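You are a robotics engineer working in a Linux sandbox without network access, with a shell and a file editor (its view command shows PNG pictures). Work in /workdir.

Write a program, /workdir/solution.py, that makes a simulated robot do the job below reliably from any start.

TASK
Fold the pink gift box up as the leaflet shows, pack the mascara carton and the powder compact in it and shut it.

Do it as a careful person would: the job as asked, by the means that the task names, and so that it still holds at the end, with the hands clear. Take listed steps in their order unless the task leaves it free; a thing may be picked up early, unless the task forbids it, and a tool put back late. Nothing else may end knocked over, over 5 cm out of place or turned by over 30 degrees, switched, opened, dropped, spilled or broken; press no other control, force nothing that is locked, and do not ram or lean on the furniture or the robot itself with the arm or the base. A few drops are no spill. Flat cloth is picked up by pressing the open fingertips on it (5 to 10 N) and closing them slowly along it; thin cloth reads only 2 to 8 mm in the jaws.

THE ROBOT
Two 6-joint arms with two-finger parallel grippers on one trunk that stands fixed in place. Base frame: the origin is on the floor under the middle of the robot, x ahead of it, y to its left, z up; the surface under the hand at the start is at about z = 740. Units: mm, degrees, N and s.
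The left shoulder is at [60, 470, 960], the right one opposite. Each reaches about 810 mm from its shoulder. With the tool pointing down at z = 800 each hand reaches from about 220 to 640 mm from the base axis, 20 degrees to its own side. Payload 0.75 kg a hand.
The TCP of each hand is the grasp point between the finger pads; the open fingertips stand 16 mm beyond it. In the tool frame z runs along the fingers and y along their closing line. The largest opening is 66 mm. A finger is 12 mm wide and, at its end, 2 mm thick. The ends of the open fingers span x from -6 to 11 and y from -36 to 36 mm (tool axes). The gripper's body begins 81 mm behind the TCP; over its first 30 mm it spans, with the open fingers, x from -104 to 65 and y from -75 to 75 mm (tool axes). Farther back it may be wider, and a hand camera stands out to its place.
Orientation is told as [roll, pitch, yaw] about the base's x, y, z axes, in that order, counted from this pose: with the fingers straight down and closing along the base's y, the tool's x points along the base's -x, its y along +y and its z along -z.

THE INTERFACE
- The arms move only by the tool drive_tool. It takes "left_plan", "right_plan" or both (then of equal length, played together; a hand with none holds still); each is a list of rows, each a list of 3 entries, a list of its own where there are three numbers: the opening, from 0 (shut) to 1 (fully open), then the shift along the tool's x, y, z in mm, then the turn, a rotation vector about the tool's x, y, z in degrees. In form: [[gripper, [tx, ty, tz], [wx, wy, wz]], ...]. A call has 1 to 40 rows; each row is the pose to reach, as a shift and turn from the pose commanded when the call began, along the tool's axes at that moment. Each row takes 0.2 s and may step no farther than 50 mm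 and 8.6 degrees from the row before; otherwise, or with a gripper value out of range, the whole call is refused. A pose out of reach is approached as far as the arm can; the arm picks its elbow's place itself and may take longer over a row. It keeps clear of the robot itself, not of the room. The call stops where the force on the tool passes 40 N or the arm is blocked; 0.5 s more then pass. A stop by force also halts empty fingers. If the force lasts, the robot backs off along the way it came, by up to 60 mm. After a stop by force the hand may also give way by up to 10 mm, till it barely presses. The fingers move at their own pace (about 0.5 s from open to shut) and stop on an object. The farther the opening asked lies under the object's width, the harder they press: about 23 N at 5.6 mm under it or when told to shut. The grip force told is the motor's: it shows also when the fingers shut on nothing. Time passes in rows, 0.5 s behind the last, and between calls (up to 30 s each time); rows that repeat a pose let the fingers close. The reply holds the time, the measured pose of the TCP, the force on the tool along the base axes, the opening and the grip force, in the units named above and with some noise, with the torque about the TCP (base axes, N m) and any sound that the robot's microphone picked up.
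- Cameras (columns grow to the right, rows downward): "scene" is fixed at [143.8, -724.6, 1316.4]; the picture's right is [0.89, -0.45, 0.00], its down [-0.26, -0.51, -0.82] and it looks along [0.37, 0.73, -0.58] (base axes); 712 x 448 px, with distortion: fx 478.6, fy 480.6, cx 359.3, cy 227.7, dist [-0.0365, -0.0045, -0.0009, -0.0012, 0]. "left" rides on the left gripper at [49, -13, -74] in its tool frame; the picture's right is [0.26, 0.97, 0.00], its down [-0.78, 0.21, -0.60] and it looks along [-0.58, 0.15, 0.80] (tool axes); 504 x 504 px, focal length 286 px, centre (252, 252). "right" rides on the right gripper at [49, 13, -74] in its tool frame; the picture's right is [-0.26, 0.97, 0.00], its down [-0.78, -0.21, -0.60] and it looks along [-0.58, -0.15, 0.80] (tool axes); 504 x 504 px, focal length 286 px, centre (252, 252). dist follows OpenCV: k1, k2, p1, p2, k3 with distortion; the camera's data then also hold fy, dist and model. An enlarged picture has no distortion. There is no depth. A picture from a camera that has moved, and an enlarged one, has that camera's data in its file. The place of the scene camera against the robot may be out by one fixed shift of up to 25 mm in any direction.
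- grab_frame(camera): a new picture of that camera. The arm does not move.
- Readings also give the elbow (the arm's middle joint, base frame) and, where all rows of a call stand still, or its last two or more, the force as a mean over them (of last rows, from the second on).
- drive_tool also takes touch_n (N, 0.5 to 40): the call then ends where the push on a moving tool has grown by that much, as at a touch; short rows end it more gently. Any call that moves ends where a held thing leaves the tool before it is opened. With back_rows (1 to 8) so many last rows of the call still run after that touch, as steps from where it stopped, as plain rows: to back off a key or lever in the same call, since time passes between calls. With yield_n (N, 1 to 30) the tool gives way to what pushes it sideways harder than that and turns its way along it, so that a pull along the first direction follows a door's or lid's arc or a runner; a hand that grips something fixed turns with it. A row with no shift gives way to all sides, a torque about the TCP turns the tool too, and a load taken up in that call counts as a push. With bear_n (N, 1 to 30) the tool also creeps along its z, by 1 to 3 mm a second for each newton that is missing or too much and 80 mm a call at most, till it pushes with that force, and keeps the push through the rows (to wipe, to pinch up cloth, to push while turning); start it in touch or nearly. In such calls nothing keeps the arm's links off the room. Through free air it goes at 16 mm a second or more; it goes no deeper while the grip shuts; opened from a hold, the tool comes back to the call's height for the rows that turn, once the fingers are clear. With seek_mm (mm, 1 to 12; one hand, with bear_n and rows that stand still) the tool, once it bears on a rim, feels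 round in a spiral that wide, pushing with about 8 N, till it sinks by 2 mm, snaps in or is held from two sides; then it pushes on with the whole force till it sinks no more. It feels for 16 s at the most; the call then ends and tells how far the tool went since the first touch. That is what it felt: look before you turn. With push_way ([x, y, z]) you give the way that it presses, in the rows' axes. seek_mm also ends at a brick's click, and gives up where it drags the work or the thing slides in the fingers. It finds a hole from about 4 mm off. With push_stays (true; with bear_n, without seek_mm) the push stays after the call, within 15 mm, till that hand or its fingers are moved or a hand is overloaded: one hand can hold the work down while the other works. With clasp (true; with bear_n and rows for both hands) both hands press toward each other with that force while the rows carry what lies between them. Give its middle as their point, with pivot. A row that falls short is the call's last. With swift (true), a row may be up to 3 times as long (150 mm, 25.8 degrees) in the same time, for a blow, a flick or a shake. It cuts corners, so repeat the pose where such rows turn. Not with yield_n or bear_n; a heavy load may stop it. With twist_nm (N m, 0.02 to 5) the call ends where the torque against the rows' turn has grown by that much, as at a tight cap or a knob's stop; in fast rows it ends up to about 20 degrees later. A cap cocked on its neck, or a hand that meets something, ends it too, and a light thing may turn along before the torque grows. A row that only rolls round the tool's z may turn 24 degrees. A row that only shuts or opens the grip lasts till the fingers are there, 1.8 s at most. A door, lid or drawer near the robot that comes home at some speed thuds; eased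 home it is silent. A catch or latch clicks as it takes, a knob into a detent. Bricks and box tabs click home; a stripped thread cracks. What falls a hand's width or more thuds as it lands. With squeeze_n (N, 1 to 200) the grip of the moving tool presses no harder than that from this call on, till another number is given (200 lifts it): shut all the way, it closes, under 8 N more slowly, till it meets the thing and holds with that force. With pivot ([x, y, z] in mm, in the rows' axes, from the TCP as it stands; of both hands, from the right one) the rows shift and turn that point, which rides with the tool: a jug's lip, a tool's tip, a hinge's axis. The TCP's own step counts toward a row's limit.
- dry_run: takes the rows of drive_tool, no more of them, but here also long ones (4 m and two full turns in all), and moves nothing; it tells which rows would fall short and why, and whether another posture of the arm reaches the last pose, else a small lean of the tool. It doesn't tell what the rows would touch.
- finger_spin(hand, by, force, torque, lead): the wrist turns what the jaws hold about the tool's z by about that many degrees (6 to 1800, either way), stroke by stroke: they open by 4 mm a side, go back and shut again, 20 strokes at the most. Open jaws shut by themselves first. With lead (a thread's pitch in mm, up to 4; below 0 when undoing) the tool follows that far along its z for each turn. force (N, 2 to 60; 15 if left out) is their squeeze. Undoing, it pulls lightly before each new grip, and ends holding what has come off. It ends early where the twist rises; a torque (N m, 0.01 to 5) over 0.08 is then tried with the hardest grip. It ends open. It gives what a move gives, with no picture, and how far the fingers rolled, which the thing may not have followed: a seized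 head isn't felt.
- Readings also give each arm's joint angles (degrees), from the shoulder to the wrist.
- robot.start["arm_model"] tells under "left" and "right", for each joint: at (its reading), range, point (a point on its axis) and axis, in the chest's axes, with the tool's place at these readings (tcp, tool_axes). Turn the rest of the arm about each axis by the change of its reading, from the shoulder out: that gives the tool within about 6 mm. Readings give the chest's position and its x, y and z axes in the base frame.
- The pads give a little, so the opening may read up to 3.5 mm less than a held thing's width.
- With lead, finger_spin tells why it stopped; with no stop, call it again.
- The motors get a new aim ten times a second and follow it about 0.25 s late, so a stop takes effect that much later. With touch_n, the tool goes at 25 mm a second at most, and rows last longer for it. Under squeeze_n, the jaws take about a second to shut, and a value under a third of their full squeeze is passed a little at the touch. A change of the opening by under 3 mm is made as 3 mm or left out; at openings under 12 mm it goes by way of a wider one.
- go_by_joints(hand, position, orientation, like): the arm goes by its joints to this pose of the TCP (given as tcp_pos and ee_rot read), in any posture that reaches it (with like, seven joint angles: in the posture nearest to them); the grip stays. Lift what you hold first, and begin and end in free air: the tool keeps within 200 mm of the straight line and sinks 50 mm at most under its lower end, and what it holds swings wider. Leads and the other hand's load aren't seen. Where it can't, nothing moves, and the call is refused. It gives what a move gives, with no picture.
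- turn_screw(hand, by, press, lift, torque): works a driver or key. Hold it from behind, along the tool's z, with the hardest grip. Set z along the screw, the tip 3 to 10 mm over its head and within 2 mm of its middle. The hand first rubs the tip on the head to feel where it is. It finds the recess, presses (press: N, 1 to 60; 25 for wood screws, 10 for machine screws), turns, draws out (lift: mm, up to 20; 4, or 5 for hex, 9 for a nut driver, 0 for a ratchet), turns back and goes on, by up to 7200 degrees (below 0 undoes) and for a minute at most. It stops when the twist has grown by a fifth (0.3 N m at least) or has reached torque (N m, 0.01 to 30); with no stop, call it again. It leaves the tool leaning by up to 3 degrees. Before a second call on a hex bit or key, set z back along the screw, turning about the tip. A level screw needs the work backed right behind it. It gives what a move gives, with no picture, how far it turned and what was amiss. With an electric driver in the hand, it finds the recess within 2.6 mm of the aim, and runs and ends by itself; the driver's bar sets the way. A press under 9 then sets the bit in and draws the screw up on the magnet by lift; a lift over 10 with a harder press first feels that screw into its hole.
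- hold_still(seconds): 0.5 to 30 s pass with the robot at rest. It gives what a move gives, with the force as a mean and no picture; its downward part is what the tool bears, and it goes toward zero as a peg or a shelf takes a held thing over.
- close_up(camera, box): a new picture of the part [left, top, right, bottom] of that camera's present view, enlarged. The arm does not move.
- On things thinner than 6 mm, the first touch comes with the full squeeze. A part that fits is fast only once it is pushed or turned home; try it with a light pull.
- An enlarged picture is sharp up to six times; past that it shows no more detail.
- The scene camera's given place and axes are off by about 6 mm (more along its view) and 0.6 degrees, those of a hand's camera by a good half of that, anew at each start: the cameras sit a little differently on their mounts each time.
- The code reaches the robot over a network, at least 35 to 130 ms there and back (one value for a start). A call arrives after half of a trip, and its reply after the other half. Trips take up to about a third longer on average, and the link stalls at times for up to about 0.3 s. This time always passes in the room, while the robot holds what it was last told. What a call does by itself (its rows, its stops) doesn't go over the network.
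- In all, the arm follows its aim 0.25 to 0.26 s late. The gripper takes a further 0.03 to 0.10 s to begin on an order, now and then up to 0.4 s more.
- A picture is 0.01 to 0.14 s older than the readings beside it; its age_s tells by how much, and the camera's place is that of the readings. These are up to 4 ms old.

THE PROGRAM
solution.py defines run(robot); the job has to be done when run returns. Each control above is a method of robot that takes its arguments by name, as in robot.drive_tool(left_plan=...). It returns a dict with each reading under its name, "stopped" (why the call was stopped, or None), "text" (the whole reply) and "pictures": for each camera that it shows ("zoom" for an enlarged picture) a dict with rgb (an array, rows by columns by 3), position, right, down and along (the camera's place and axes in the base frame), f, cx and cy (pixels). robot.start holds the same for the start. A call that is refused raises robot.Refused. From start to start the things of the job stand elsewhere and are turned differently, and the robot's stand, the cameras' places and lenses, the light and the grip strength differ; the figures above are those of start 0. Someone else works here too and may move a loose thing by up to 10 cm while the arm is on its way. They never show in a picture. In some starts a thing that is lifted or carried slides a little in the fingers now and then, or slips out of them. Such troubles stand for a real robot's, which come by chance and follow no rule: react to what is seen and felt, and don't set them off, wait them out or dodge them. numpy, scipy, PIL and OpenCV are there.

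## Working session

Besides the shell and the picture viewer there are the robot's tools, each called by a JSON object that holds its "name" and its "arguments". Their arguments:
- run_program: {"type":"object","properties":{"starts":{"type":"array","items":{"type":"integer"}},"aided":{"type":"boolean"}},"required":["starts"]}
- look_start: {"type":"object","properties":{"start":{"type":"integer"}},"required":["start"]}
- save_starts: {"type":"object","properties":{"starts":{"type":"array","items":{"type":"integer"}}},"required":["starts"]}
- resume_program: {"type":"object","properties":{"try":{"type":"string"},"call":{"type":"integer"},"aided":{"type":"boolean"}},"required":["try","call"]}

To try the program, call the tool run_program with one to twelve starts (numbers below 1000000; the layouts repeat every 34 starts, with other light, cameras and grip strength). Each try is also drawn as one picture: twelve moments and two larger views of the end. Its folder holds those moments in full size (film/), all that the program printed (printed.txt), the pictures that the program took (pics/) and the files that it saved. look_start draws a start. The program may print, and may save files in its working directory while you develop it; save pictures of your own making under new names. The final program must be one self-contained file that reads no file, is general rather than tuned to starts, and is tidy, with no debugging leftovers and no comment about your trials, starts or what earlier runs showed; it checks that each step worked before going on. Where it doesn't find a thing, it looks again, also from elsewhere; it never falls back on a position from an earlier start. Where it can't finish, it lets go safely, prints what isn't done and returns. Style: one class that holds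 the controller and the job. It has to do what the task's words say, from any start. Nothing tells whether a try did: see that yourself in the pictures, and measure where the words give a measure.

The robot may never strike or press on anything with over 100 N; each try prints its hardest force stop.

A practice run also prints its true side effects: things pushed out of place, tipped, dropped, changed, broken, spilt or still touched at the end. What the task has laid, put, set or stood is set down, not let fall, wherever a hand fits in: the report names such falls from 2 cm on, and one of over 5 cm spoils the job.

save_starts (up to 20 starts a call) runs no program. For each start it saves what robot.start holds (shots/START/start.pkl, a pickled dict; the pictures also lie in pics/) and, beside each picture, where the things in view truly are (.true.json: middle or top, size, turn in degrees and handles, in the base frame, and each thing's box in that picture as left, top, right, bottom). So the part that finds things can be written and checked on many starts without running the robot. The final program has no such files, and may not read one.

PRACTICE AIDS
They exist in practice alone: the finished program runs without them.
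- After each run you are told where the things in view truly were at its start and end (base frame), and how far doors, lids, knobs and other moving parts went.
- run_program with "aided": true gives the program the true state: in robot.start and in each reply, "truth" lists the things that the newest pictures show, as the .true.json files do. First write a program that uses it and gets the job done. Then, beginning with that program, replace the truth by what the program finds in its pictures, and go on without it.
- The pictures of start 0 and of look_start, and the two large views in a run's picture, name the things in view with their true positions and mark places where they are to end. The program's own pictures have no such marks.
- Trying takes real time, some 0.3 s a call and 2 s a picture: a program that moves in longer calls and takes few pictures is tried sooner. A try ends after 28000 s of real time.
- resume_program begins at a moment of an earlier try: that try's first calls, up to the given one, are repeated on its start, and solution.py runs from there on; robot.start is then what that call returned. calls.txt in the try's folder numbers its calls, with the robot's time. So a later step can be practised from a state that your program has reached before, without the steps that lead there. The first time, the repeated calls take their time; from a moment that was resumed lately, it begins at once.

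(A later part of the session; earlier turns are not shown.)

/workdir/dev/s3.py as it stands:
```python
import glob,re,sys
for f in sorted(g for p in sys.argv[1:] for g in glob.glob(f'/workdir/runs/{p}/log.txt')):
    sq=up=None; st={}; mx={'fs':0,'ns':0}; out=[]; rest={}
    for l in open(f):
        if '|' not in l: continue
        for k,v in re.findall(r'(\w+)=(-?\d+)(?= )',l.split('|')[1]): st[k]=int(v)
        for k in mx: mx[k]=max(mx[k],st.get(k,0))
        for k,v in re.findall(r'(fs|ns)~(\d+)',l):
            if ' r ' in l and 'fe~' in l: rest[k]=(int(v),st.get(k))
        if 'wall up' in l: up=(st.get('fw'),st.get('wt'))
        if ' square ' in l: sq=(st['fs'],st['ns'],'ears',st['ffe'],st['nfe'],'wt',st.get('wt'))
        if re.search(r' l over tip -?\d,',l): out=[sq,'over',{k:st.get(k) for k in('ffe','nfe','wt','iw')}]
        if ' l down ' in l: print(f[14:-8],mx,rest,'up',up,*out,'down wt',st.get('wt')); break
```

{"name": "run_program", "arguments": {"starts": [7,13,26,20,57,55,61,39], "aided": true}}

```text
start 7: the program ran to its end; ended at 1244 s after 644 calls; force stops 1, the hardest at 44 N; side effects: none; picture: runs/052_start7/film.png
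truly, at the start (base frame, mm): pink gift box middle [349.0, -140.0, 741.0], turned 173.0 degrees; mascara carton middle [576.0, 140.0, 749.0], turned 120.0 degrees; pink gift box inside top [348.0, -141.0, 743.0], turned 173.0 degrees; powder compact middle [418.0, 94.0, 749.0], turned -113.0 degrees; pink gift box back wall middle [337.0, -233.0, 741.0], turned to -0.0 degrees (shut 90.0, open 0.0); pink gift box left back ear middle [445.0, -245.0, 741.0], turned to 0.0 degrees (shut 90.0, open 0.0); pink gift box lid middle [325.0, -321.0, 741.0], turned to -0.0 degrees (shut 90.0, open 0.0); pink gift box left side middle [457.0, -153.0, 741.0], turned to -0.0 degrees (shut 90.0, open 0.0); pink gift box right back ear middle [229.0, -217.0, 741.0], turned to 0.0 degrees (shut 90.0, open 0.0); pink gift box left lid wing middle [422.0, -337.0, 741.0], turned to 0.0 degrees (shut 90.0, open 0.0); nail buffer block middle [252.0, 870.0, 785.0], turned -90.0 degrees; pink gift box right side middle [240.0, -126.0, 741.0], turned to -0.0 degrees (shut 90.0, open 0.0); pink gift box right lid wing middle [228.0, -312.0, 741.0], turned to 0.0 degrees (shut 90.0, open 0.0); pink gift box front wall middle [361.0, -46.0, 741.0], turned to -0.0 degrees (shut 90.0, open 0.0); pink gift box lid flap middle [315.0, -405.0, 741.0], turned to 0.0 degrees (shut 90.0, open 0.0); gift box leaflet middle [640.0, -152.0, 873.0], turned -88.0 degrees
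truly, at the end (base frame, mm): pink gift box middle [392.0, -7.0, 741.0], turned -179.0 degrees; mascara carton middle [390.0, -41.0, 752.0], turned -89.0 degrees; pink gift box inside top [392.0, -8.0, 743.0], turned -179.0 degrees; powder compact middle [389.0, 7.0, 752.0], turned 38.0 degrees; pink gift box lid flap middle [395.0, -248.0, 809.0], turned to 56.5 degrees (shut 90.0, open 0.0); pink gift box lid middle [395.0, -186.0, 764.0], turned to 21.4 degrees (shut 90.0, open 0.0); pink gift box left lid wing middle [469.0, -180.0, 784.0], turned to 95.8 degrees (shut 90.0, open 0.0); pink gift box right lid wing middle [320.0, -182.0, 784.0], turned to 97.0 degrees (shut 90.0, open 0.0); pink gift box back wall middle [393.0, -101.0, 741.0], turned to -0.0 degrees (shut 90.0, open 0.0); pink gift box wall top middle [391.0, 57.0, 797.0], turned to 83.5 degrees (shut 90.0, open 0.0); pink gift box left back ear middle [446.0, -75.0, 769.0], turned to 77.8 degrees (shut 90.0, open 0.0); pink gift box right back ear middle [340.0, -77.0, 769.0], turned to 77.7 degrees (shut 90.0, open 0.0); pink gift box inner wall middle [391.0, 53.0, 770.0], turned to 95.7 degrees (shut 90.0, open 0.0); pink gift box front wall middle [391.0, 60.0, 769.0], turned to 89.5 degrees (shut 90.0, open 0.0); pink gift box left front ear middle [444.0, 57.0, 769.0], turned to 89.6 degrees (shut 90.0, open 0.0); gift box leaflet middle [640.0, -152.0, 873.0], turned -88.0 degrees
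truly, parts that move: pink gift box back wall turns from 90 (shut) to 0 (open) degrees: -0 at the start, -1.4 to 2.9 on the way, -0 at the end; pink gift box left back ear turns from 90 (shut) to 0 (open) degrees: 0 at the start, -75 to 151.4 on the way, 77.8 at the end; pink gift box lid turns from 90 (shut) to 0 (open) degrees: -0 at the start, -0.4 to 88.2 on the way, 21.4 at the end; pink gift box left side turns from 90 (shut) to 0 (open) degrees: -0 at the start, -0 to 160 on the way, 89.1 at the end; pink gift box right back ear turns from 90 (shut) to 0 (open) degrees: 0 at the start, -70.8 to 150 on the way, 77.7 at the end; pink gift box left lid wing turns from 90 (shut) to 0 (open) degrees: 0 at the start, 0 to 167.3 on the way, 95.8 at the end; pink gift box right side turns from 90 (shut) to 0 (open) degrees: -0 at the start, -0 to 158.7 on the way, 89.1 at the end; pink gift box right lid wing turns from 90 (shut) to 0 (open) degrees: 0 at the start, 0 to 164.3 on the way, 97 at the end
FAILED Stuck("the lid isn't raised")

start 13: the program ran to its end; ended at 1120 s after 599 calls; force stops 1, the hardest at 55 N; side effects: none; picture: runs/052_start13/film.png
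truly, at the start (base frame, mm): pink gift box middle [480.0, -159.0, 741.0], turned -173.0 degrees; mascara carton middle [567.0, 86.0, 749.0], turned 170.0 degrees; pink gift box inside top [480.0, -161.0, 743.0], turned -173.0 degrees; powder compact middle [446.0, 130.0, 749.0], turned 54.0 degrees; gold flat bead middle [406.0, 310.0, 750.0], turned -90.0 degrees; yellow square bead middle [456.0, 310.0, 752.0], turned -90.0 degrees; pink gift box right side middle [372.0, -173.0, 741.0], turned to -0.0 degrees (shut 90.0, open 0.0); pink gift box right back ear middle [384.0, -265.0, 741.0], turned to 0.0 degrees (shut 90.0, open 0.0); pink square bead middle [506.0, 310.0, 752.0], turned -90.0 degrees; teal round bead middle [406.0, 360.0, 753.0], turned -90.0 degrees; white round bead middle [456.0, 360.0, 753.0], turned -90.0 degrees; pink gift box inner wall middle [460.0, -5.0, 741.0], turned to -0.0 degrees (shut 90.0, open 0.0); pink gift box right front ear middle [360.0, -82.0, 741.0], turned to -0.0 degrees (shut 90.0, open 0.0); charm ring middle [506.0, 360.0, 762.0], turned -90.0 degrees; pink gift box back wall middle [492.0, -253.0, 741.0], turned to -0.0 degrees (shut 90.0, open 0.0); pink gift box right lid wing middle [408.0, -357.0, 741.0], turned to 0.0 degrees (shut 90.0, open 0.0)
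truly, at the end (base frame, mm): pink gift box middle [319.0, 151.0, 741.0], turned 175.0 degrees; mascara carton middle [343.0, 82.0, 786.0], turned -170.0 degrees; powder compact middle [264.0, 115.0, 752.0], turned 38.0 degrees; pink gift box left lid wing middle [374.0, -41.0, 762.0], turned to 100.4 degrees (shut 90.0, open 0.0); pink gift box lid flap middle [295.0, -103.0, 761.0], turned to 60.4 degrees (shut 90.0, open 0.0); pink gift box lid middle [302.0, -31.0, 742.0], turned to 0.0 degrees (shut 90.0, open 0.0); pink gift box left back ear middle [366.0, 74.0, 770.0], turned to 71.5 degrees (shut 90.0, open 0.0); pink gift box right lid wing middle [227.0, -27.0, 762.0], turned to 97.4 degrees (shut 90.0, open 0.0); pink gift box back wall middle [310.0, 58.0, 741.0], turned to 0.0 degrees (shut 90.0, open 0.0); pink gift box right back ear middle [259.0, 84.0, 769.0], turned to 71.5 degrees (shut 90.0, open 0.0); pink gift box left side middle [401.0, 144.0, 769.0], turned to 88.9 degrees (shut 90.0, open 0.0); pink gift box right side middle [238.0, 159.0, 769.0], turned to 90.5 degrees (shut 90.0, open 0.0); pink gift box wall top middle [325.0, 215.0, 797.0], turned to 82.7 degrees (shut 90.0, open 0.0); pink gift box inner wall middle [325.0, 211.0, 770.0], turned to 96.5 degrees (shut 90.0, open 0.0); gift box leaflet middle [760.0, -149.0, 873.0], turned -89.0 degrees; teal bottle cap middle [381.0, -565.0, 758.0], turned -90.0 degrees
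truly, parts that move: pink gift box right side turns from 90 (shut) to 0 (open) degrees: -0 at the start, -0 to 158.4 on the way, 90.5 at the end; pink gift box right back ear turns from 90 (shut) to 0 (open) degrees: 0 at the start, -70.1 to 151.9 on the way, 71.5 at the end; pink gift box inner wall turns from 90 (shut) to 0 (open) degrees: -0 at the start, -0.7 to 110.4 on the way, 96.5 at the end; pink gift box right front ear turns from 90 (shut) to 0 (open) degrees: -0 at the start, -70.1 to 150.6 on the way, 89.6 at the end; pink gift box back wall turns from 90 (shut) to 0 (open) degrees: -0 at the start, -1.2 to 5 on the way, 0 at the end; pink gift box right lid wing turns from 90 (shut) to 0 (open) degrees: 0 at the start, 0 to 165.6 on the way, 97.4 at the end; pink gift box lid turns from 90 (shut) to 0 (open) degrees: -0 at the start, -0.2 to 0.8 on the way, 0 at the end; pink gift box wall top turns from 90 (shut) to 0 (open) degrees: -0 at the start, -0 to 97.5 on the way, 82.7 at the end
FAILED Stuck("the powder compact wasn't found")

start 26: the program ran to its end; ended at 800 s after 438 calls; force stops 0; side effects: giftbox is still touched; picture: runs/052_start26/film.png
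truly, at the start (base frame, mm): pink gift box middle [402.0, -263.0, 741.0], turned 160.0 degrees; mascara carton middle [445.0, 82.0, 749.0], turned 180.0 degrees; pink gift box inside top [401.0, -264.0, 743.0], turned 160.0 degrees; powder compact middle [297.0, 9.0, 749.0], turned 60.0 degrees; pink gift box left back ear middle [473.0, -386.0, 741.0], turned to 0.0 degrees (shut 90.0, open 0.0); pink gift box left side middle [505.0, -299.0, 741.0], turned to -0.0 degrees (shut 90.0, open 0.0); pink gift box back wall middle [370.0, -351.0, 741.0], turned to -0.0 degrees (shut 90.0, open 0.0); pink gift box left lid wing middle [431.0, -471.0, 741.0], turned to 0.0 degrees (shut 90.0, open 0.0); pink gift box lid middle [340.0, -435.0, 741.0], turned to -0.0 degrees (shut 90.0, open 0.0); pink gift box left front ear middle [536.0, -212.0, 741.0], turned to -0.0 degrees (shut 90.0, open 0.0); gift box leaflet middle [706.0, -289.0, 873.0], turned -74.0 degrees; pink gift box front wall middle [434.0, -174.0, 741.0], turned to -0.0 degrees (shut 90.0, open 0.0); pink gift box right back ear middle [268.0, -313.0, 741.0], turned to 0.0 degrees (shut 90.0, open 0.0); pink gift box right side middle [299.0, -226.0, 741.0], turned to -0.0 degrees (shut 90.0, open 0.0); pink gift box wall top middle [444.0, -145.0, 741.0], turned to -0.0 degrees (shut 90.0, open 0.0); pink gift box right lid wing middle [247.0, -405.0, 741.0], turned to 0.0 degrees (shut 90.0, open 0.0)
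truly, at the end (base frame, mm): pink gift box middle [379.0, -36.0, 741.0], turned -178.0 degrees; mascara carton middle [514.0, 157.0, 749.0], turned 180.0 degrees; pink gift box inside top [379.0, -37.0, 743.0], turned -178.0 degrees; powder compact middle [583.0, 162.0, 749.0], turned -60.0 degrees; pink gift box back wall middle [382.0, -130.0, 742.0], turned to 0.2 degrees (shut 90.0, open 0.0); pink gift box left back ear middle [432.0, -98.0, 768.0], turned to 88.0 degrees (shut 90.0, open 0.0); pink gift box right back ear middle [330.0, -101.0, 768.0], turned to 88.5 degrees (shut 90.0, open 0.0); pink gift box left side middle [459.0, -33.0, 769.0], turned to 91.4 degrees (shut 90.0, open 0.0); pink gift box right side middle [298.0, -38.0, 769.0], turned to 91.4 degrees (shut 90.0, open 0.0); pink gift box lid middle [385.0, -219.0, 742.0], turned to -0.3 degrees (shut 90.0, open 0.0); pink gift box right front ear middle [325.0, 27.0, 768.0], turned to 88.5 degrees (shut 90.0, open 0.0); pink gift box inner wall middle [376.0, 39.0, 800.0], turned to 70.2 degrees (shut 90.0, open 0.0); pink gift box front wall middle [376.0, 48.0, 763.0], turned to 51.9 degrees (shut 90.0, open 0.0); pink gift box left lid wing middle [482.0, -218.0, 742.0], turned to 0.0 degrees (shut 90.0, open 0.0); pink gift box right lid wing middle [288.0, -225.0, 742.0], turned to 0.1 degrees (shut 90.0, open 0.0); pink gift box wall top middle [375.0, 65.0, 788.0], turned to 40.4 degrees (shut 90.0, open 0.0)
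truly, parts that move: pink gift box left back ear turns from 90 (shut) to 0 (open) degrees: 0 at the start, -73.1 to 150.7 on the way, 88 at the end; pink gift box left side turns from 90 (shut) to 0 (open) degrees: -0 at the start, -0 to 159.4 on the way, 91.4 at the end; pink gift box back wall turns from 90 (shut) to 0 (open) degrees: -0 at the start, -0 to 2.4 on the way, 0.2 at the end; pink gift box left lid wing turns from 90 (shut) to 0 (open) degrees: 0 at the start, 0 to 0.1 on the way, 0 at the end; pink gift box lid turns from 90 (shut) to 0 (open) degrees: -0 at the start, -0.4 to -0 on the way, -0.3 at the end; pink gift box left front ear turns from 90 (shut) to 0 (open) degrees: -0 at the start, -73.2 to 153.2 on the way, 90 at the end; pink gift box front wall turns from 90 (shut) to 0 (open) degrees: -0 at the start, -0 to 90.4 on the way, 51.9 at the end; pink gift box right back ear turns from 90 (shut) to 0 (open) degrees: 0 at the start, -69.4 to 151.2 on the way, 88.5 at the end
FAILED Stuck("the inner wall's tabs aren't in their slots")

start 20: the program ran to its end; ended at 840 s after 461 calls; force stops 0; side effects: giftbox is still touched; picture: runs/052_start20/film.png
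truly, at the start (base frame, mm): pink gift box middle [414.0, -19.0, 741.0], turned 152.0 degrees; mascara carton middle [403.0, 320.0, 749.0], turned 153.0 degrees; pink gift box inside top [413.0, -21.0, 743.0], turned 152.0 degrees; powder compact middle [276.0, 198.0, 749.0], turned -86.0 degrees; pink square bead middle [456.0, 410.0, 752.0], turned -90.0 degrees; yellow square bead middle [406.0, 410.0, 752.0], turned -90.0 degrees; gold flat bead middle [356.0, 410.0, 750.0], turned -90.0 degrees; charm ring middle [456.0, 460.0, 762.0], turned -90.0 degrees; white round bead middle [406.0, 460.0, 753.0], turned -90.0 degrees; teal round bead middle [356.0, 460.0, 753.0], turned -90.0 degrees; pink gift box right back ear middle [275.0, -51.0, 741.0], turned to 0.0 degrees (shut 90.0, open 0.0); pink gift box right side middle [317.0, 32.0, 741.0], turned to -0.0 degrees (shut 90.0, open 0.0); pink gift box inner wall middle [486.0, 119.0, 741.0], turned to -0.0 degrees (shut 90.0, open 0.0); pink gift box back wall middle [370.0, -103.0, 741.0], turned to -0.0 degrees (shut 90.0, open 0.0); pink gift box right front ear middle [360.0, 113.0, 741.0], turned to -0.0 degrees (shut 90.0, open 0.0); pink gift box right lid wing middle [241.0, -139.0, 741.0], turned to 0.0 degrees (shut 90.0, open 0.0)
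truly, at the end (base frame, mm): pink gift box middle [374.0, -33.0, 741.0], turned -176.0 degrees; mascara carton middle [403.0, 320.0, 749.0], turned 153.0 degrees; pink gift box inside top [374.0, -35.0, 743.0], turned -176.0 degrees; powder compact middle [276.0, 198.0, 749.0], turned -86.0 degrees; pink gift box back wall middle [380.0, -127.0, 742.0], turned to 0.3 degrees (shut 90.0, open 0.0); pink gift box left back ear middle [430.0, -94.0, 768.0], turned to 87.8 degrees (shut 90.0, open 0.0); pink gift box right back ear middle [327.0, -100.0, 768.0], turned to 88.6 degrees (shut 90.0, open 0.0); pink gift box left side middle [455.0, -28.0, 769.0], turned to 91.6 degrees (shut 90.0, open 0.0); pink gift box right side middle [294.0, -39.0, 769.0], turned to 91.5 degrees (shut 90.0, open 0.0); pink gift box lid middle [386.0, -216.0, 742.0], turned to -0.3 degrees (shut 90.0, open 0.0); pink gift box right front ear middle [319.0, 27.0, 768.0], turned to 88.5 degrees (shut 90.0, open 0.0); pink gift box inner wall middle [369.0, 41.0, 800.0], turned to 70.9 degrees (shut 90.0, open 0.0); pink gift box front wall middle [369.0, 50.0, 763.0], turned to 51.9 degrees (shut 90.0, open 0.0); pink gift box left lid wing middle [483.0, -213.0, 742.0], turned to 0.1 degrees (shut 90.0, open 0.0); pink gift box right lid wing middle [289.0, -226.0, 742.0], turned to 0.1 degrees (shut 90.0, open 0.0); pink gift box wall top middle [368.0, 67.0, 788.0], turned to 39.3 degrees (shut 90.0, open 0.0)
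truly, parts that move: pink gift box right back ear turns from 90 (shut) to 0 (open) degrees: 0 at the start, -68.2 to 151.8 on the way, 88.6 at the end; pink gift box right side turns from 90 (shut) to 0 (open) degrees: -0 at the start, -0 to 157.9 on the way, 91.5 at the end; pink gift box inner wall turns from 90 (shut) to 0 (open) degrees: -0 at the start, -0 to 118.9 on the way, 70.9 at the end; pink gift box back wall turns from 90 (shut) to 0 (open) degrees: -0 at the start, -0 to 2.6 on the way, 0.3 at the end; pink gift box right front ear turns from 90 (shut) to 0 (open) degrees: -0 at the start, -68.2 to 149.3 on the way, 88.5 at the end; pink gift box right lid wing turns from 90 (shut) to 0 (open) degrees: 0 at the start, 0 to 0.1 on the way, 0.1 at the end; pink gift box lid turns from 90 (shut) to 0 (open) degrees: -0 at the start, -0.4 to -0 on the way, -0.3 at the end; pink gift box lid flap turns from 90 (shut) to 0 (open) degrees: 0 at the start, 0 to 0 on the way, 0 at the end
FAILED Stuck("the inner wall's tabs aren't in their slots")

start 57: the program ran to its end; ended at 1335 s after 674 calls; force stops 1, the hardest at 40 N; side effects: none; picture: runs/052_start57/film.png
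truly, at the start (base frame, mm): pink gift box middle [453.0, -105.0, 741.0], turned 124.0 degrees; mascara carton middle [627.0, 163.0, 749.0], turned -5.0 degrees; pink gift box inside top [451.0, -106.0, 743.0], turned 124.0 degrees; powder compact middle [348.0, 150.0, 749.0], turned -143.0 degrees; pink gift box lid middle [301.0, -207.0, 741.0], turned to -0.0 degrees (shut 90.0, open 0.0); pink gift box back wall middle [375.0, -157.0, 741.0], turned to -0.0 degrees (shut 90.0, open 0.0); nail buffer block middle [302.0, 920.0, 785.0], turned -90.0 degrees; pink gift box right lid wing middle [244.0, -128.0, 741.0], turned to 0.0 degrees (shut 90.0, open 0.0); pink gift box right back ear middle [315.0, -66.0, 741.0], turned to 0.0 degrees (shut 90.0, open 0.0); pink gift box lid flap middle [231.0, -254.0, 741.0], turned to 0.0 degrees (shut 90.0, open 0.0); pink gift box left lid wing middle [353.0, -290.0, 741.0], turned to 0.0 degrees (shut 90.0, open 0.0); pink gift box left back ear middle [437.0, -247.0, 741.0], turned to 0.0 degrees (shut 90.0, open 0.0); charm pin middle [476.0, 510.0, 813.0], turned -90.0 degrees; pink gift box right side middle [392.0, -14.0, 741.0], turned to -0.0 degrees (shut 90.0, open 0.0); pink gift box left side middle [514.0, -195.0, 741.0], turned to -0.0 degrees (shut 90.0, open 0.0); pink polish bottle middle [302.0, 990.0, 775.0], turned -90.0 degrees
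truly, at the end (base frame, mm): pink gift box middle [387.0, -8.0, 742.0], turned -180.0 degrees; mascara carton middle [386.0, -42.0, 752.0], turned 90.0 degrees; pink gift box inside top [387.0, -10.0, 743.0], turned -180.0 degrees; powder compact middle [387.0, 16.0, 752.0], turned -171.0 degrees; pink gift box lid flap middle [387.0, -248.0, 813.0], turned to 52.0 degrees (shut 90.0, open 0.0); pink gift box lid middle [387.0, -186.0, 766.0], turned to 23.6 degrees (shut 90.0, open 0.0); pink gift box left lid wing middle [461.0, -181.0, 786.0], turned to 100.3 degrees (shut 90.0, open 0.0); pink gift box right lid wing middle [313.0, -181.0, 786.0], turned to 97.9 degrees (shut 90.0, open 0.0); pink gift box back wall middle [387.0, -102.0, 742.0], turned to -0.0 degrees (shut 90.0, open 0.0); pink gift box wall top middle [387.0, 56.0, 797.0], turned to 84.3 degrees (shut 90.0, open 0.0); pink gift box left back ear middle [441.0, -77.0, 769.0], turned to 77.9 degrees (shut 90.0, open 0.0); pink gift box right back ear middle [334.0, -78.0, 769.0], turned to 77.4 degrees (shut 90.0, open 0.0); pink gift box inner wall middle [387.0, 52.0, 770.0], turned to 94.9 degrees (shut 90.0, open 0.0); pink gift box front wall middle [387.0, 59.0, 769.0], turned to 89.5 degrees (shut 90.0, open 0.0); teal bottle cap middle [381.0, -515.0, 758.0], turned -90.0 degrees; pink gift box left front ear middle [440.0, 55.0, 769.0], turned to 89.6 degrees (shut 90.0, open 0.0)
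truly, parts that move: pink gift box lid turns from 90 (shut) to 0 (open) degrees: -0 at the start, -0.2 to 88.2 on the way, 23.6 at the end; pink gift box back wall turns from 90 (shut) to 0 (open) degrees: -0 at the start, -0.7 to 1.6 on the way, -0 at the end; pink gift box right lid wing turns from 90 (shut) to 0 (open) degrees: 0 at the start, 0 to 164.6 on the way, 97.9 at the end; pink gift box right back ear turns from 90 (shut) to 0 (open) degrees: 0 at the start, -70.3 to 149.7 on the way, 77.4 at the end; pink gift box lid flap turns from 90 (shut) to 0 (open) degrees: 0 at the start, 0 to 117.4 on the way, 52 at the end; pink gift box left lid wing turns from 90 (shut) to 0 (open) degrees: 0 at the start, 0 to 169.4 on the way, 100.3 at the end; pink gift box left back ear turns from 90 (shut) to 0 (open) degrees: 0 at the start, -74.5 to 150.7 on the way, 77.9 at the end; pink gift box right side turns from 90 (shut) to 0 (open) degrees: -0 at the start, -0 to 158.5 on the way, 89.1 at the end
FAILED Stuck("the lid isn't raised")

start 55: the program ran to its end; ended at 121 s after 80 calls; force stops 0; side effects: none; picture: runs/052_start55/film.png
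truly, at the start (base frame, mm): pink gift box middle [343.0, -153.0, 741.0], turned -177.0 degrees; mascara carton middle [471.0, 90.0, 749.0], turned 92.0 degrees; pink gift box inside top [343.0, -154.0, 743.0], turned -177.0 degrees; powder compact middle [277.0, 156.0, 749.0], turned -163.0 degrees; yellow square bead middle [406.0, 310.0, 752.0], turned -90.0 degrees; gold flat bead middle [356.0, 310.0, 750.0], turned -90.0 degrees; pink gift box inner wall middle [335.0, 3.0, 741.0], turned to -0.0 degrees (shut 90.0, open 0.0); pink square bead middle [456.0, 310.0, 752.0], turned -90.0 degrees; pink gift box right side middle [234.0, -158.0, 741.0], turned to -0.0 degrees (shut 90.0, open 0.0); pink gift box back wall middle [347.0, -247.0, 741.0], turned to -0.0 degrees (shut 90.0, open 0.0); pink gift box front wall middle [338.0, -58.0, 741.0], turned to -0.0 degrees (shut 90.0, open 0.0); pink gift box wall top middle [337.0, -28.0, 741.0], turned to -0.0 degrees (shut 90.0, open 0.0); pink gift box right back ear middle [238.0, -250.0, 741.0], turned to 0.0 degrees (shut 90.0, open 0.0); pink gift box right front ear middle [229.0, -65.0, 741.0], turned to -0.0 degrees (shut 90.0, open 0.0); pink gift box left side middle [452.0, -147.0, 741.0], turned to -0.0 degrees (shut 90.0, open 0.0); white round bead middle [406.0, 360.0, 753.0], turned -90.0 degrees
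truly, at the end (base frame, mm): pink gift box middle [343.0, -153.0, 741.0], turned -177.0 degrees; mascara carton middle [519.0, 171.0, 749.0], turned 1.0 degrees; pink gift box inside top [343.0, -154.0, 743.0], turned -177.0 degrees; powder compact middle [274.0, 203.0, 749.0], turned -163.0 degrees; pink gift box left front ear middle [447.0, -55.0, 741.0], turned to -0.0 degrees (shut 90.0, open 0.0); pink gift box front wall middle [338.0, -58.0, 741.0], turned to -0.0 degrees (shut 90.0, open 0.0); pink gift box wall top middle [337.0, -28.0, 741.0], turned to -0.0 degrees (shut 90.0, open 0.0); pink gift box left side middle [452.0, -147.0, 741.0], turned to -0.0 degrees (shut 90.0, open 0.0); pink gift box inner wall middle [335.0, 3.0, 741.0], turned to -0.0 degrees (shut 90.0, open 0.0); pink gift box left back ear middle [456.0, -240.0, 741.0], turned to 0.0 degrees (shut 90.0, open 0.0); pink gift box right front ear middle [229.0, -65.0, 741.0], turned to -0.0 degrees (shut 90.0, open 0.0); pink gift box back wall middle [347.0, -247.0, 741.0], turned to -0.0 degrees (shut 90.0, open 0.0); pink gift box right side middle [234.0, -158.0, 741.0], turned to -0.0 degrees (shut 90.0, open 0.0); pink gift box right back ear middle [238.0, -250.0, 741.0], turned to 0.0 degrees (shut 90.0, open 0.0); pink gift box lid middle [352.0, -336.0, 741.0], turned to -0.0 degrees (shut 90.0, open 0.0); pink gift box right lid wing middle [255.0, -343.0, 741.0], turned to 0.0 degrees (shut 90.0, open 0.0)
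truly, parts that move: pink gift box inner wall turns from 90 (shut) to 0 (open) degrees: -0 at the start, -0 to -0 on the way, -0 at the end; pink gift box right side turns from 90 (shut) to 0 (open) degrees: -0 at the start, -0 to -0 on the way, -0 at the end; pink gift box back wall turns from 90 (shut) to 0 (open) degrees: -0 at the start, -0 to -0 on the way, -0 at the end; pink gift box front wall turns from 90 (shut) to 0 (open) degrees: -0 at the start, -0 to -0 on the way, -0 at the end; pink gift box wall top turns from 90 (shut) to 0 (open) degrees: -0 at the start, -0 to -0 on the way, -0 at the end; pink gift box right back ear turns from 90 (shut) to 0 (open) degrees: 0 at the start, 0 to 0 on the way, 0 at the end; pink gift box right front ear turns from 90 (shut) to 0 (open) degrees: -0 at the start, -0 to -0 on the way, -0 at the end; pink gift box left side turns from 90 (shut) to 0 (open) degrees: -0 at the start, -0 to -0 on the way, -0 at the end
FAILED Stuck("the powder compact wasn't found")

start 61: the program ran to its end; ended at 1177 s after 605 calls; force stops 0; side effects: none; picture: runs/052_start61/film.png
truly, at the start (base frame, mm): pink gift box middle [381.0, -92.0, 741.0], turned -35.0 degrees; mascara carton middle [478.0, 227.0, 749.0], turned -70.0 degrees; pink gift box inside top [382.0, -91.0, 743.0], turned -35.0 degrees; powder compact middle [272.0, 120.0, 749.0], turned -124.0 degrees; pink gift box left lid wing middle [408.0, 116.0, 741.0], turned to 0.0 degrees (shut 90.0, open 0.0); pink gift box left back ear middle [344.0, 46.0, 741.0], turned to 0.0 degrees (shut 90.0, open 0.0); pink gift box front wall middle [327.0, -169.0, 741.0], turned to -0.0 degrees (shut 90.0, open 0.0); pink gift box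 wall top middle [309.0, -195.0, 741.0], turned to -0.0 degrees (shut 90.0, open 0.0); pink gift box inner wall middle [291.0, -220.0, 741.0], turned to -0.0 degrees (shut 90.0, open 0.0); pink gift box left front ear middle [238.0, -105.0, 741.0], turned to -0.0 degrees (shut 90.0, open 0.0); pink gift box left side middle [291.0, -29.0, 741.0], turned to -0.0 degrees (shut 90.0, open 0.0); pink gift box right front ear middle [417.0, -230.0, 741.0], turned to -0.0 degrees (shut 90.0, open 0.0); pink gift box right side middle [470.0, -155.0, 741.0], turned to -0.0 degrees (shut 90.0, open 0.0); pink gift box lid middle [486.0, 58.0, 741.0], turned to -0.0 degrees (shut 90.0, open 0.0); pink gift box back wall middle [435.0, -15.0, 741.0], turned to -0.0 degrees (shut 90.0, open 0.0); pink gift box lid flap middle [534.0, 127.0, 741.0], turned to 0.0 degrees (shut 90.0, open 0.0)
truly, at the end (base frame, mm): pink gift box middle [390.0, 3.0, 741.0], turned -180.0 degrees; pink gift box inside top [390.0, 1.0, 743.0], turned -180.0 degrees; gold flat bead middle [356.0, 360.0, 750.0], turned -90.0 degrees; yellow square bead middle [406.0, 360.0, 752.0], turned -90.0 degrees; teal round bead middle [356.0, 410.0, 753.0], turned -90.0 degrees; white round bead middle [406.0, 410.0, 753.0], turned -90.0 degrees; pink square bead middle [456.0, 360.0, 752.0], turned -90.0 degrees; pink gift box wall top middle [390.0, 67.0, 797.0], turned to 85.4 degrees (shut 90.0, open 0.0); charm ring middle [456.0, 410.0, 762.0], turned -90.0 degrees; pink gift box back wall middle [390.0, -64.0, 769.0], turned to 87.9 degrees (shut 90.0, open 0.0); pink gift box front wall middle [389.0, 70.0, 769.0], turned to 89.5 degrees (shut 90.0, open 0.0); pink gift box inner wall middle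 [390.0, 63.0, 770.0], turned to 93.9 degrees (shut 90.0, open 0.0); pink gift box lid flap middle [390.0, 58.0, 768.0], turned to 85.1 degrees (shut 90.0, open 0.0); charm pin middle [426.0, 510.0, 813.0], turned -90.0 degrees; teal bottle cap middle [331.0, -515.0, 758.0], turned -90.0 degrees; purple bottle cap middle [396.0, -515.0, 758.0], turned -90.0 degrees
truly, parts that move: pink gift box left lid wing turns from 90 (shut) to 0 (open) degrees: 0 at the start, 0 to 164.8 on the way, 90.3 at the end; pink gift box left back ear turns from 90 (shut) to 0 (open) degrees: 0 at the start, -71.2 to 152.2 on the way, 89.5 at the end; pink gift box front wall turns from 90 (shut) to 0 (open) degrees: -0 at the start, -0 to 90.4 on the way, 89.5 at the end; pink gift box wall top turns from 90 (shut) to 0 (open) degrees: -0 at the start, -0 to 98.1 on the way, 85.4 at the end; pink gift box inner wall turns from 90 (shut) to 0 (open) degrees: -0 at the start, -0.9 to 110.1 on the way, 93.9 at the end; pink gift box left front ear turns from 90 (shut) to 0 (open) degrees: -0 at the start, -71.3 to 153.7 on the way, 89.6 at the end; pink gift box left side turns from 90 (shut) to 0 (open) degrees: -0 at the start, -0 to 158.8 on the way, 90.7 at the end; pink gift box right front ear turns from 90 (shut) to 0 (open) degrees: -0 at the start, -70.1 to 150.2 on the way, 89.6 at the end
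DONE 1177.4 {'fw': 90, 'fbe': 90, 'wt': 85, 'iw': 94, 'ffe': 90, 'fs': 91, 'nfe': 90, 'ns': 91, 'lid': 95, 'bw': 88, 'flap': 85, 'nbe': 90, 'nw': 96}

start 39: the program ran to its end; ended at 853 s after 430 calls; force stops 0; side effects: none; picture: runs/052_start39/film.png
truly, at the start (base frame, mm): pink gift box middle [418.0, -73.0, 741.0], turned -169.0 degrees; mascara carton middle [437.0, 267.0, 749.0], turned -82.0 degrees; pink gift box inside top [418.0, -75.0, 743.0], turned -169.0 degrees; powder compact middle [390.0, 158.0, 749.0], turned 119.0 degrees; yellow square bead middle [406.0, 360.0, 752.0], turned -90.0 degrees; pink square bead middle [456.0, 360.0, 752.0], turned -90.0 degrees; pink gift box right side middle [311.0, -95.0, 741.0], turned to -0.0 degrees (shut 90.0, open 0.0); pink gift box right back ear middle [329.0, -186.0, 741.0], turned to 0.0 degrees (shut 90.0, open 0.0); gold flat bead middle [356.0, 360.0, 750.0], turned -90.0 degrees; pink gift box inner wall middle [387.0, 79.0, 741.0], turned to -0.0 degrees (shut 90.0, open 0.0); charm ring middle [456.0, 410.0, 762.0], turned -90.0 degrees; pink gift box back wall middle [436.0, -166.0, 741.0], turned to -0.0 degrees (shut 90.0, open 0.0); white round bead middle [406.0, 410.0, 753.0], turned -90.0 degrees; pink gift box right front ear middle [293.0, -4.0, 741.0], turned to -0.0 degrees (shut 90.0, open 0.0); teal round bead middle [356.0, 410.0, 753.0], turned -90.0 degrees; pink gift box wall top middle [393.0, 49.0, 741.0], turned to -0.0 degrees (shut 90.0, open 0.0)
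truly, at the end (base frame, mm): pink gift box middle [380.0, 95.0, 741.0], turned -180.0 degrees; mascara carton middle [380.0, 62.0, 752.0], turned -89.0 degrees; pink gift box inside top [380.0, 93.0, 743.0], turned -180.0 degrees; powder compact middle [380.0, 112.0, 752.0], turned 58.0 degrees; pink gift box left lid wing middle [456.0, -91.0, 762.0], turned to 96.7 degrees (shut 90.0, open 0.0); pink gift box right lid wing middle [307.0, -92.0, 762.0], turned to 97.5 degrees (shut 90.0, open 0.0); pink gift box lid middle [381.0, -89.0, 741.0], turned to 0.0 degrees (shut 90.0, open 0.0); pink gift box lid flap middle [382.0, -161.0, 762.0], turned to 60.5 degrees (shut 90.0, open 0.0); pink gift box left back ear middle [432.0, 31.0, 769.0], turned to 88.2 degrees (shut 90.0, open 0.0); pink gift box back wall middle [381.0, 0.0, 741.0], turned to -0.0 degrees (shut 90.0, open 0.0); pink gift box right back ear middle [329.0, 30.0, 768.0], turned to 88.4 degrees (shut 90.0, open 0.0); pink gift box left side middle [462.0, 95.0, 769.0], turned to 90.7 degrees (shut 90.0, open 0.0); pink gift box right side middle [300.0, 94.0, 769.0], turned to 91.3 degrees (shut 90.0, open 0.0); pink gift box wall top middle [380.0, 158.0, 797.0], turned to 84.2 degrees (shut 90.0, open 0.0); pink gift box front wall middle [380.0, 162.0, 769.0], turned to 89.5 degrees (shut 90.0, open 0.0); gift box leaflet middle [681.0, -20.0, 873.0], turned -75.0 degrees
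truly, parts that move: pink gift box right side turns from 90 (shut) to 0 (open) degrees: -0 at the start, -0 to 158.7 on the way, 91.3 at the end; pink gift box right back ear turns from 90 (shut) to 0 (open) degrees: 0 at the start, -70.9 to 151 on the way, 88.4 at the end; pink gift box inner wall turns from 90 (shut) to 0 (open) degrees: -0 at the start, -0 to 106.7 on the way, 95 at the end; pink gift box back wall turns from 90 (shut) to 0 (open) degrees: -0 at the start, -0.5 to 2.8 on the way, -0 at the end; pink gift box right front ear turns from 90 (shut) to 0 (open) degrees: -0 at the start, -71 to 149.6 on the way, 89.6 at the end; pink gift box wall top turns from 90 (shut) to 0 (open) degrees: -0 at the start, -0 to 98.2 on the way, 84.2 at the end; pink gift box right lid wing turns from 90 (shut) to 0 (open) degrees: 0 at the start, 0 to 164.1 on the way, 97.5 at the end; pink gift box front wall turns from 90 (shut) to 0 (open) degrees: -0 at the start, -0 to 90.4 on the way, 89.5 at the end
FAILED Stuck("the powder compact wasn't found")
```

```bash
cd /workdir; for s in 55 39 13; do echo "=== $s"; grep -E "powder|near |mark (map|lay|fold_lid)|STOP|isn't|adrift" runs/052_start$s/log.txt | cut -c1-130 | tail -22; done
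```

```text
=== 55
31 powder  l score 0.00 [ 456. -256.] d [ 184.8 -410.6] 73 z 749.0 tilt 0
31 powder  l score 0.00 [664. -64.] d [ 392.8 -218.6] 73 z 749.0 tilt 0
31 powder  l score 0.00 [500.   0.] d [ 228.8 -154.6] 73 z 749.0 tilt 0
31 powder  l score 0.00 [708. 100.] d [436.8 -54.6] 73 z 749.0 tilt 0
31 powder  l score 0.00 [273. 158.] d [1.8 2.9] 73 z 749.0 tilt 0
31 powder  l score 1.30 [274. 154.] d [ 3.3 -0.6] 73 z 749.0 tilt 0
== mark mapped call 31 t 44.8 real 44
near mascara carton 0.97 [0. 0.] -0.75 (180, 0, 0)
50 powder  l score 1.24 [274. 155.] d [3.3 0.4] 73 z 749.0 tilt 0
53 powder  l score 1.15 [274. 154.] d [ 3.3 -0.6] 73 z 749.0 tilt 0
near powder compact 1.15 [ 0. -1.] 0 (150, -22, 0)
65 powder  l score 0.00 [316. 248.] d [47.8 46.4] 73 z 749.0 tilt 0
66 powder  s score 0.00 [736. -36.] d [ 467.8 -237.6] 73 z 749.0 tilt 0
68 powder  l score 0.00 [604. 136.] d [335.8 -65.6] 73 z 749.0 tilt 0
70 powder  l score 0.00 [908. 176.] d [639.8 -25.6] 73 z 749.0 tilt 0
72 powder  l score 0.00 [270. 201.] d [ 2.3 -0.6] 73 z 749.0 tilt 0
74 powder  l score 0.00 [552. 248.] d [283.8  46.4] 73 z 749.0 tilt 0
76 powder  l score 0.00 [ 648. -228.] d [ 379.8 -429.6] 73 z 749.0 tilt 0
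78 powder  l score 0.00 [ 468. -228.] d [ 199.8 -429.6] 73 z 749.0 tilt 0
80 powder  l score 0.00 [492.  48.] d [ 223.8 -153.6] 73 z 749.0 tilt 0
harness.GiftBoxJob.Stuck: the powder compact wasn't found
=== 39
98 powder  l score 0.00 [ 652. -140.] d [ 305.8 -362.4] 32 z 749.0 tilt 0
98 powder  l score 0.00 [ 272. -240.] d [ -74.2 -462.4] 32 z 749.0 tilt 0
98 powder  l score 0.00 [764.  96.] d [ 417.8 -126.4] 32 z 749.0 tilt 0
98 powder  l score 1.22 [348. 225.] d [2.3 2.6] 32 z 749.0 tilt 0
== mark lay_out call 98 t 163.0 real 150
STOP 257 stopped in row 11 (left hand): the held thing left the tool; the commanded pose is now the measured one
== mark fold_lid_flaps call 376 t 771.5 real 862
near mascara carton 0.97 [-0.5  0.5] 0.0 (180, 0, 0)
396 powder  l score 1.15 [350. 222.] d [ 3.8 -0.4] 32 z 749.0 tilt 0
399 powder  l score 1.17 [348. 222.] d [ 2.3 -0.9] 32 z 749.0 tilt 0
near powder compact 1.17 [-1.5 -0.5] 0 (90, 0, 0)
411 powder  l score 0.88 [389. 108.] d [ 3.8 -1.9] 32 z 752.0 tilt 0
415 powder  l score 0.00 [440. 240.] d [ 54.8 130.6] 32 z 752.0 tilt 0
416 powder  s score 0.00 [744. 212.] d [358.8 102.6] 32 z 752.0 tilt 0
418 powder  l score 0.00 [ 792. -156.] d [ 406.8 -265.4] 32 z 752.0 tilt 0
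420 powder  l score 0.00 [920. 236.] d [534.8 126.6] 32 z 752.0 tilt 0
422 powder  l score 0.00 [584. 120.] d [198.8  10.6] 32 z 752.0 tilt 0
424 powder  l score 0.00 [920. 140.] d [534.8  30.6] 32 z 752.0 tilt 0
426 powder  l score 0.00 [736. 116.] d [350.8   6.6] 32 z 752.0 tilt 0
428 powder  l score 0.00 [ 824. -160.] d [ 438.8 -269.4] 32 z 752.0 tilt 0
430 powder  l score 0.00 [564.  40.] d [178.8 -69.4] 32 z 752.0 tilt 0
harness.GiftBoxJob.Stuck: the powder compact wasn't found
=== 13
near powder compact 0.0 [44.5 51. ] 0 (90, -12, 0)
526 powder  l score 1.14 [444. 213.] d [-1.6  1.9] 66 z 749.0 tilt 0
528 powder  l score 1.13 [443. 213.] d [-2.1  1.9] 66 z 749.0 tilt 0
531 powder  l score 1.00 [444. 213.] d [-1.6  1.9] 66 z 749.0 tilt 0
near powder compact 1.0 [0.5 0. ] 0 (120, -22, 0)
STOP 532 stopped in row 9 (left hand): the force on the tool passed its limit at 55 N (the readings are from after the stop); the 
the powder compact isn't packed: stopped in row 9 (left hand): the force on the tool passed its limit at 55 N (the readings are fr
548 powder  l score 1.13 [444. 213.] d [-1.6  1.9] 66 z 749.0 tilt 0
551 powder  l score 1.02 [444. 213.] d [-1.6  1.9] 66 z 749.0 tilt 0
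near powder compact 1.02 [0. 0.] 0 (60, -12, 0)
563 powder  l score 0.82 [352. 130.] d [ 1.4 -0.1] 32 z 752.0 tilt 0
near mascara carton 0.99 [-2.   2.5] 2.5 (180, 0, 0)
584 powder  l score 0.00 [704.  20.] d [441.9 -96.1] 52 z 752.0 tilt 0
585 powder  s score 0.00 [312. 328.] d [ 49.9 211.9] 52 z 752.0 tilt 0
587 powder  l score 0.00 [688. 120.] d [425.9   3.9] 52 z 752.0 tilt 0
589 powder  l score 0.00 [260. 114.] d [-2.6 -1.6] 52 z 752.0 tilt 0
591 powder  l score 0.00 [780.  24.] d [517.9 -92.1] 52 z 752.0 tilt 0
593 powder  l score 0.00 [792.  36.] d [529.9 -80.1] 52 z 752.0 tilt 0
595 powder  l score 0.00 [ 676. -136.] d [ 413.9 -252.1] 52 z 752.0 tilt 0
597 powder  l score 0.00 [216. 134.] d [-46.1  17.9] 52 z 752.0 tilt 0
599 powder  l score 0.00 [840. 236.] d [577.9 119.9] 52 z 752.0 tilt 0
harness.GiftBoxJob.Stuck: the powder compact wasn't found
```

```bash
cd /workdir; python3 dev/s3.py '052*' | cut -c1-200; for s in 26 20; do echo "=== $s"; sed -n '/mark wall/,$p' runs/052_start$s/log.txt | cut -c1-130 | head -11; done; for s in 7 57; do echo "=== $s";  sed -n '/mark pack_both/,$p' runs/052_start$s/log.txt | cut -c1-150 | head -12; done
```

```text
052_start13 {'fs': 151, 'ns': 155} {'fs': (93, 93), 'ns': (93, 93)} up (76, 44) (90, 92, 'ears', 86, 88, 'wt', 24) over {'ffe': 90, 'nfe': 90, 'wt': 70, 'iw': 23} down wt 98
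052_start20 {'fs': 150, 'ns': 153} {'fs': (93, 93), 'ns': (93, 92)} up (77, 39) (92, 92, 'ears', 90, 88, 'wt', 22) over {'ffe': 90, 'nfe': 90, 'wt': 68, 'iw': 23} down wt 74
052_start26 {'fs': 150, 'ns': 150} {'fs': (94, 93), 'ns': (92, 93)} up (82, 34) (92, 92, 'ears', 88, 88, 'wt', 20) over {'ffe': 90, 'nfe': 90, 'wt': 69, 'iw': 27} down wt 76
052_start39 {'fs': 149, 'ns': 154} {'fs': (93, 93), 'ns': (94, 93)} up (73, 46) (91, 92, 'ears', 87, 88, 'wt', 25) over {'ffe': 90, 'nfe': 90, 'wt': 70, 'iw': 21} down wt 98
052_start57 {'fs': 152, 'ns': 157} {'fs': (94, 94), 'ns': (93, 93)} up (85, 27) (92, 92, 'ears', 89, 88, 'wt', 16) over {'ffe': 90, 'nfe': 90, 'wt': 69, 'iw': 24} down wt 97
052_start61 {'fs': 148, 'ns': 149} {'fs': (93, 92), 'ns': (92, 93)} up (79, 41) (91, 92, 'ears', 88, 88, 'wt', 23) over {'ffe': 90, 'nfe': 90, 'wt': 69, 'iw': 26} down wt 98
052_start7 {'fs': 150, 'ns': 152} {'fs': (93, 93), 'ns': (93, 93)} up (86, 28) (92, 92, 'ears', 88, 88, 'wt', 17) over {'ffe': 90, 'nfe': 90, 'wt': 68, 'iw': 24} down wt 98
=== 26
== mark wall call 300 t 586.4 real 635
303 l square tip -79,-31,33 err -1,-1,-0 F 9,-9,3 w 50 | ffe=88 fs=92 wt=20 box 386,-37,179 d=-0,0,-1.0 
308 l square tip 78,-30,34 err -1,0,1 F -5,8,-3 w 50 | nfe=88 ns=92 box 386,-37,179 d=-0,0,-1.0 
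314 l over tip -2,-44,46 err -2,2,8 F 5,-8,8 w 51 | ffe=90 fw=90 iw=27 nfe=90 wt=69 box 386,-37,179 d=-0,0,-1.0 
STOP 316 stopped in row 11 (left hand): the held thing left the tool; the commanded pose is now the measured one
317 l down tip -1,-55,14 err -1,0,1 F 5,-9,3 w 25 | fw=88 iw=86 wt=76 box 386,-37,179 d=-0,0,-1.0 
319 l pinch tip -1,-62,15 err -1,-7,-9 F 1,-5,-7 w 8 | fw=90 iw=111 wt=69 box 386,-38,179 d=-0,1,-1.0 
321 l back tip -0,-62,18 err -0,1,-6 F 2,-4,-2 w 8 | bw=2 box 385,-37,179 d=1,0,-1.0 tilt 2
323 l slid tip 5,-64,3 err 5,0,-7 F -4,7,17 w 9 | bw=0 iw=109 wt=71 box 383,-36,180 d=3,-1,0.0 
327 l open tip 3,-63,11 err 3,1,-3 F -7,11,-4 w 34 | fw=89 iw=102 wt=63 box 383,-36,180 d=3,-1,0.0 
333 see l fw~51 q0.03 | fw=52 iw=64 nfe=88 wt=40 box 383,-36,180 d=1,-0,-1.2 
=== 20
== mark wall call 323 t 628.7 real 713
326 l square tip -79,-31,34 err -0,-1,0 F 9,-8,1 w 50 | fs=92 wt=22 box 381,-35,181 d=0,0,0.4 
331 l square tip 80,-30,33 err 1,-0,-0 F -6,8,-3 w 50 | ns=92 box 381,-35,181 d=0,0,0.4 
337 l over tip -1,-43,47 err -1,3,9 F 1,-3,9 w 52 | fw=90 iw=23 nfe=90 wt=68 box 381,-36,181 d=0,1,0.4 
STOP 339 stopped in row 11 (left hand): the held thing left the tool; the commanded pose is now the measured one
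340 l down tip -1,-55,15 err -1,1,1 F 3,-5,4 w 25 | fw=88 iw=88 wt=74 box 381,-36,181 d=0,1,0.4 
342 l pinch tip -1,-61,13 err -1,-6,-11 F -3,1,-7 w 8 | fw=90 iw=112 wt=68 box 381,-36,181 d=0,1,0.4 tilt 1
344 l back tip -0,-61,18 err -0,3,-6 F 2,-4,-3 w 8 | bw=3 box 381,-36,181 d=0,1,0.4 tilt 3
346 l slid tip 5,-63,2 err 5,1,-8 F -1,4,19 w 9 | bw=0 box 379,-35,182 d=2,0,1.4 
350 l open tip 2,-62,10 err 2,1,-4 F -5,10,-4 w 34 | fw=89 iw=103 wt=61 box 379,-35,182 d=2,0,1.4 
356 see l fw~51  | fw=52 iw=66 nfe=88 wt=39 box 379,-35,182 d=-2,1,1.4 
=== 7
== mark pack_both call 535 t 1026.3 real 1031
539 confirm 0.06 [-0.1  0.5] -0.6
548 see r  q0.04 | iw=91 wt=88 box 391,-2,180 d=-1,-3,0.2 
551 confirm 0.06 [0.1 0.5] -0.4
562 r let go tip -0,207,165 err -0,-0,1 F -0,1,-4 w 34 | flap=54 iw=95 lid=22 nbe=78 wt=86 box 390,-6,180 d=0,1,0.2 
565 r upright tip 0,67,151 err 0,1,-0 F 5,6,2 w 14 | flap=60 lid=88 box 395,2,180 d=-5,-7,0.2 
568 r let go tip -0,210,67 err -0,1,-1 F -1,1,3 w 14 | flap=113 lid=16 box 396,1,180 d=-6,-6,0.2 
575 see l bw~4 lid~0  | flap=62 lid=26 wt=85 box 396,1,180 d=-1,-2,0.4 
580 confirm 0.06 [0. 0.] -0.0
589 see r  q0.08 | lid=27 box 392,-4,181 d=0,-2,0.2 
590 see r fw~87 wt~67 iw~0 bw~9 lid~15 flap~72 ns~89 nfe~89 nbe~81 nw~99 fs~89 ffe~91 fbe~81 fw~97 q0.04 |  box 392,-4,181 d=0,-2,0.6 
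593 confirm 0.06 [0.5 1. ] 0.0
=== 57
== mark pack_both call 565 t 1109.3 real 1165
569 confirm 0.07 [1.  2.5] -0.0
578 see r  q0.05 | iw=91 wt=88 box 387,-8,180 d=-1,-2,-0.8 
581 confirm 0.06 [ 1.4 -2.5] -0.6
592 r let go tip 0,212,165 err 0,-1,1 F -0,1,-4 w 34 | flap=53 iw=94 lid=21 nbe=77 wt=86 box 387,-11,180 d=-1,1,-0.8 
595 r upright tip 0,67,150 err 0,1,-1 F 5,6,2 w 14 | flap=65 lid=87 box 392,-3,180 d=-6,-7,-0.8 
598 r let go tip -0,212,69 err -0,2,1 F -1,2,4 w 14 | flap=107 lid=14 box 392,-4,180 d=-6,-6,-0.8 
605 see l bw~4 lid~0  | flap=52 lid=26 wt=85 box 392,-4,180 d=-0,1,-0.6 
610 confirm 0.07 [ 3.1 -0.5] -0.4
619 see r  q0.10 | lid=27 box 387,-7,180 d=-0,-1,-0.4 
620 see r fw~90 wt~67 iw~0 bw~15 lid~4 flap~65 ns~90 nfe~90 nbe~79 nw~100 fs~89 ffe~91 fbe~79 fw~102 q0.05 |  box 387,-7,180 d=-1,-1,-0.6 
623 confirm 0.06 [ 2.1 -2. ] -0.4
```

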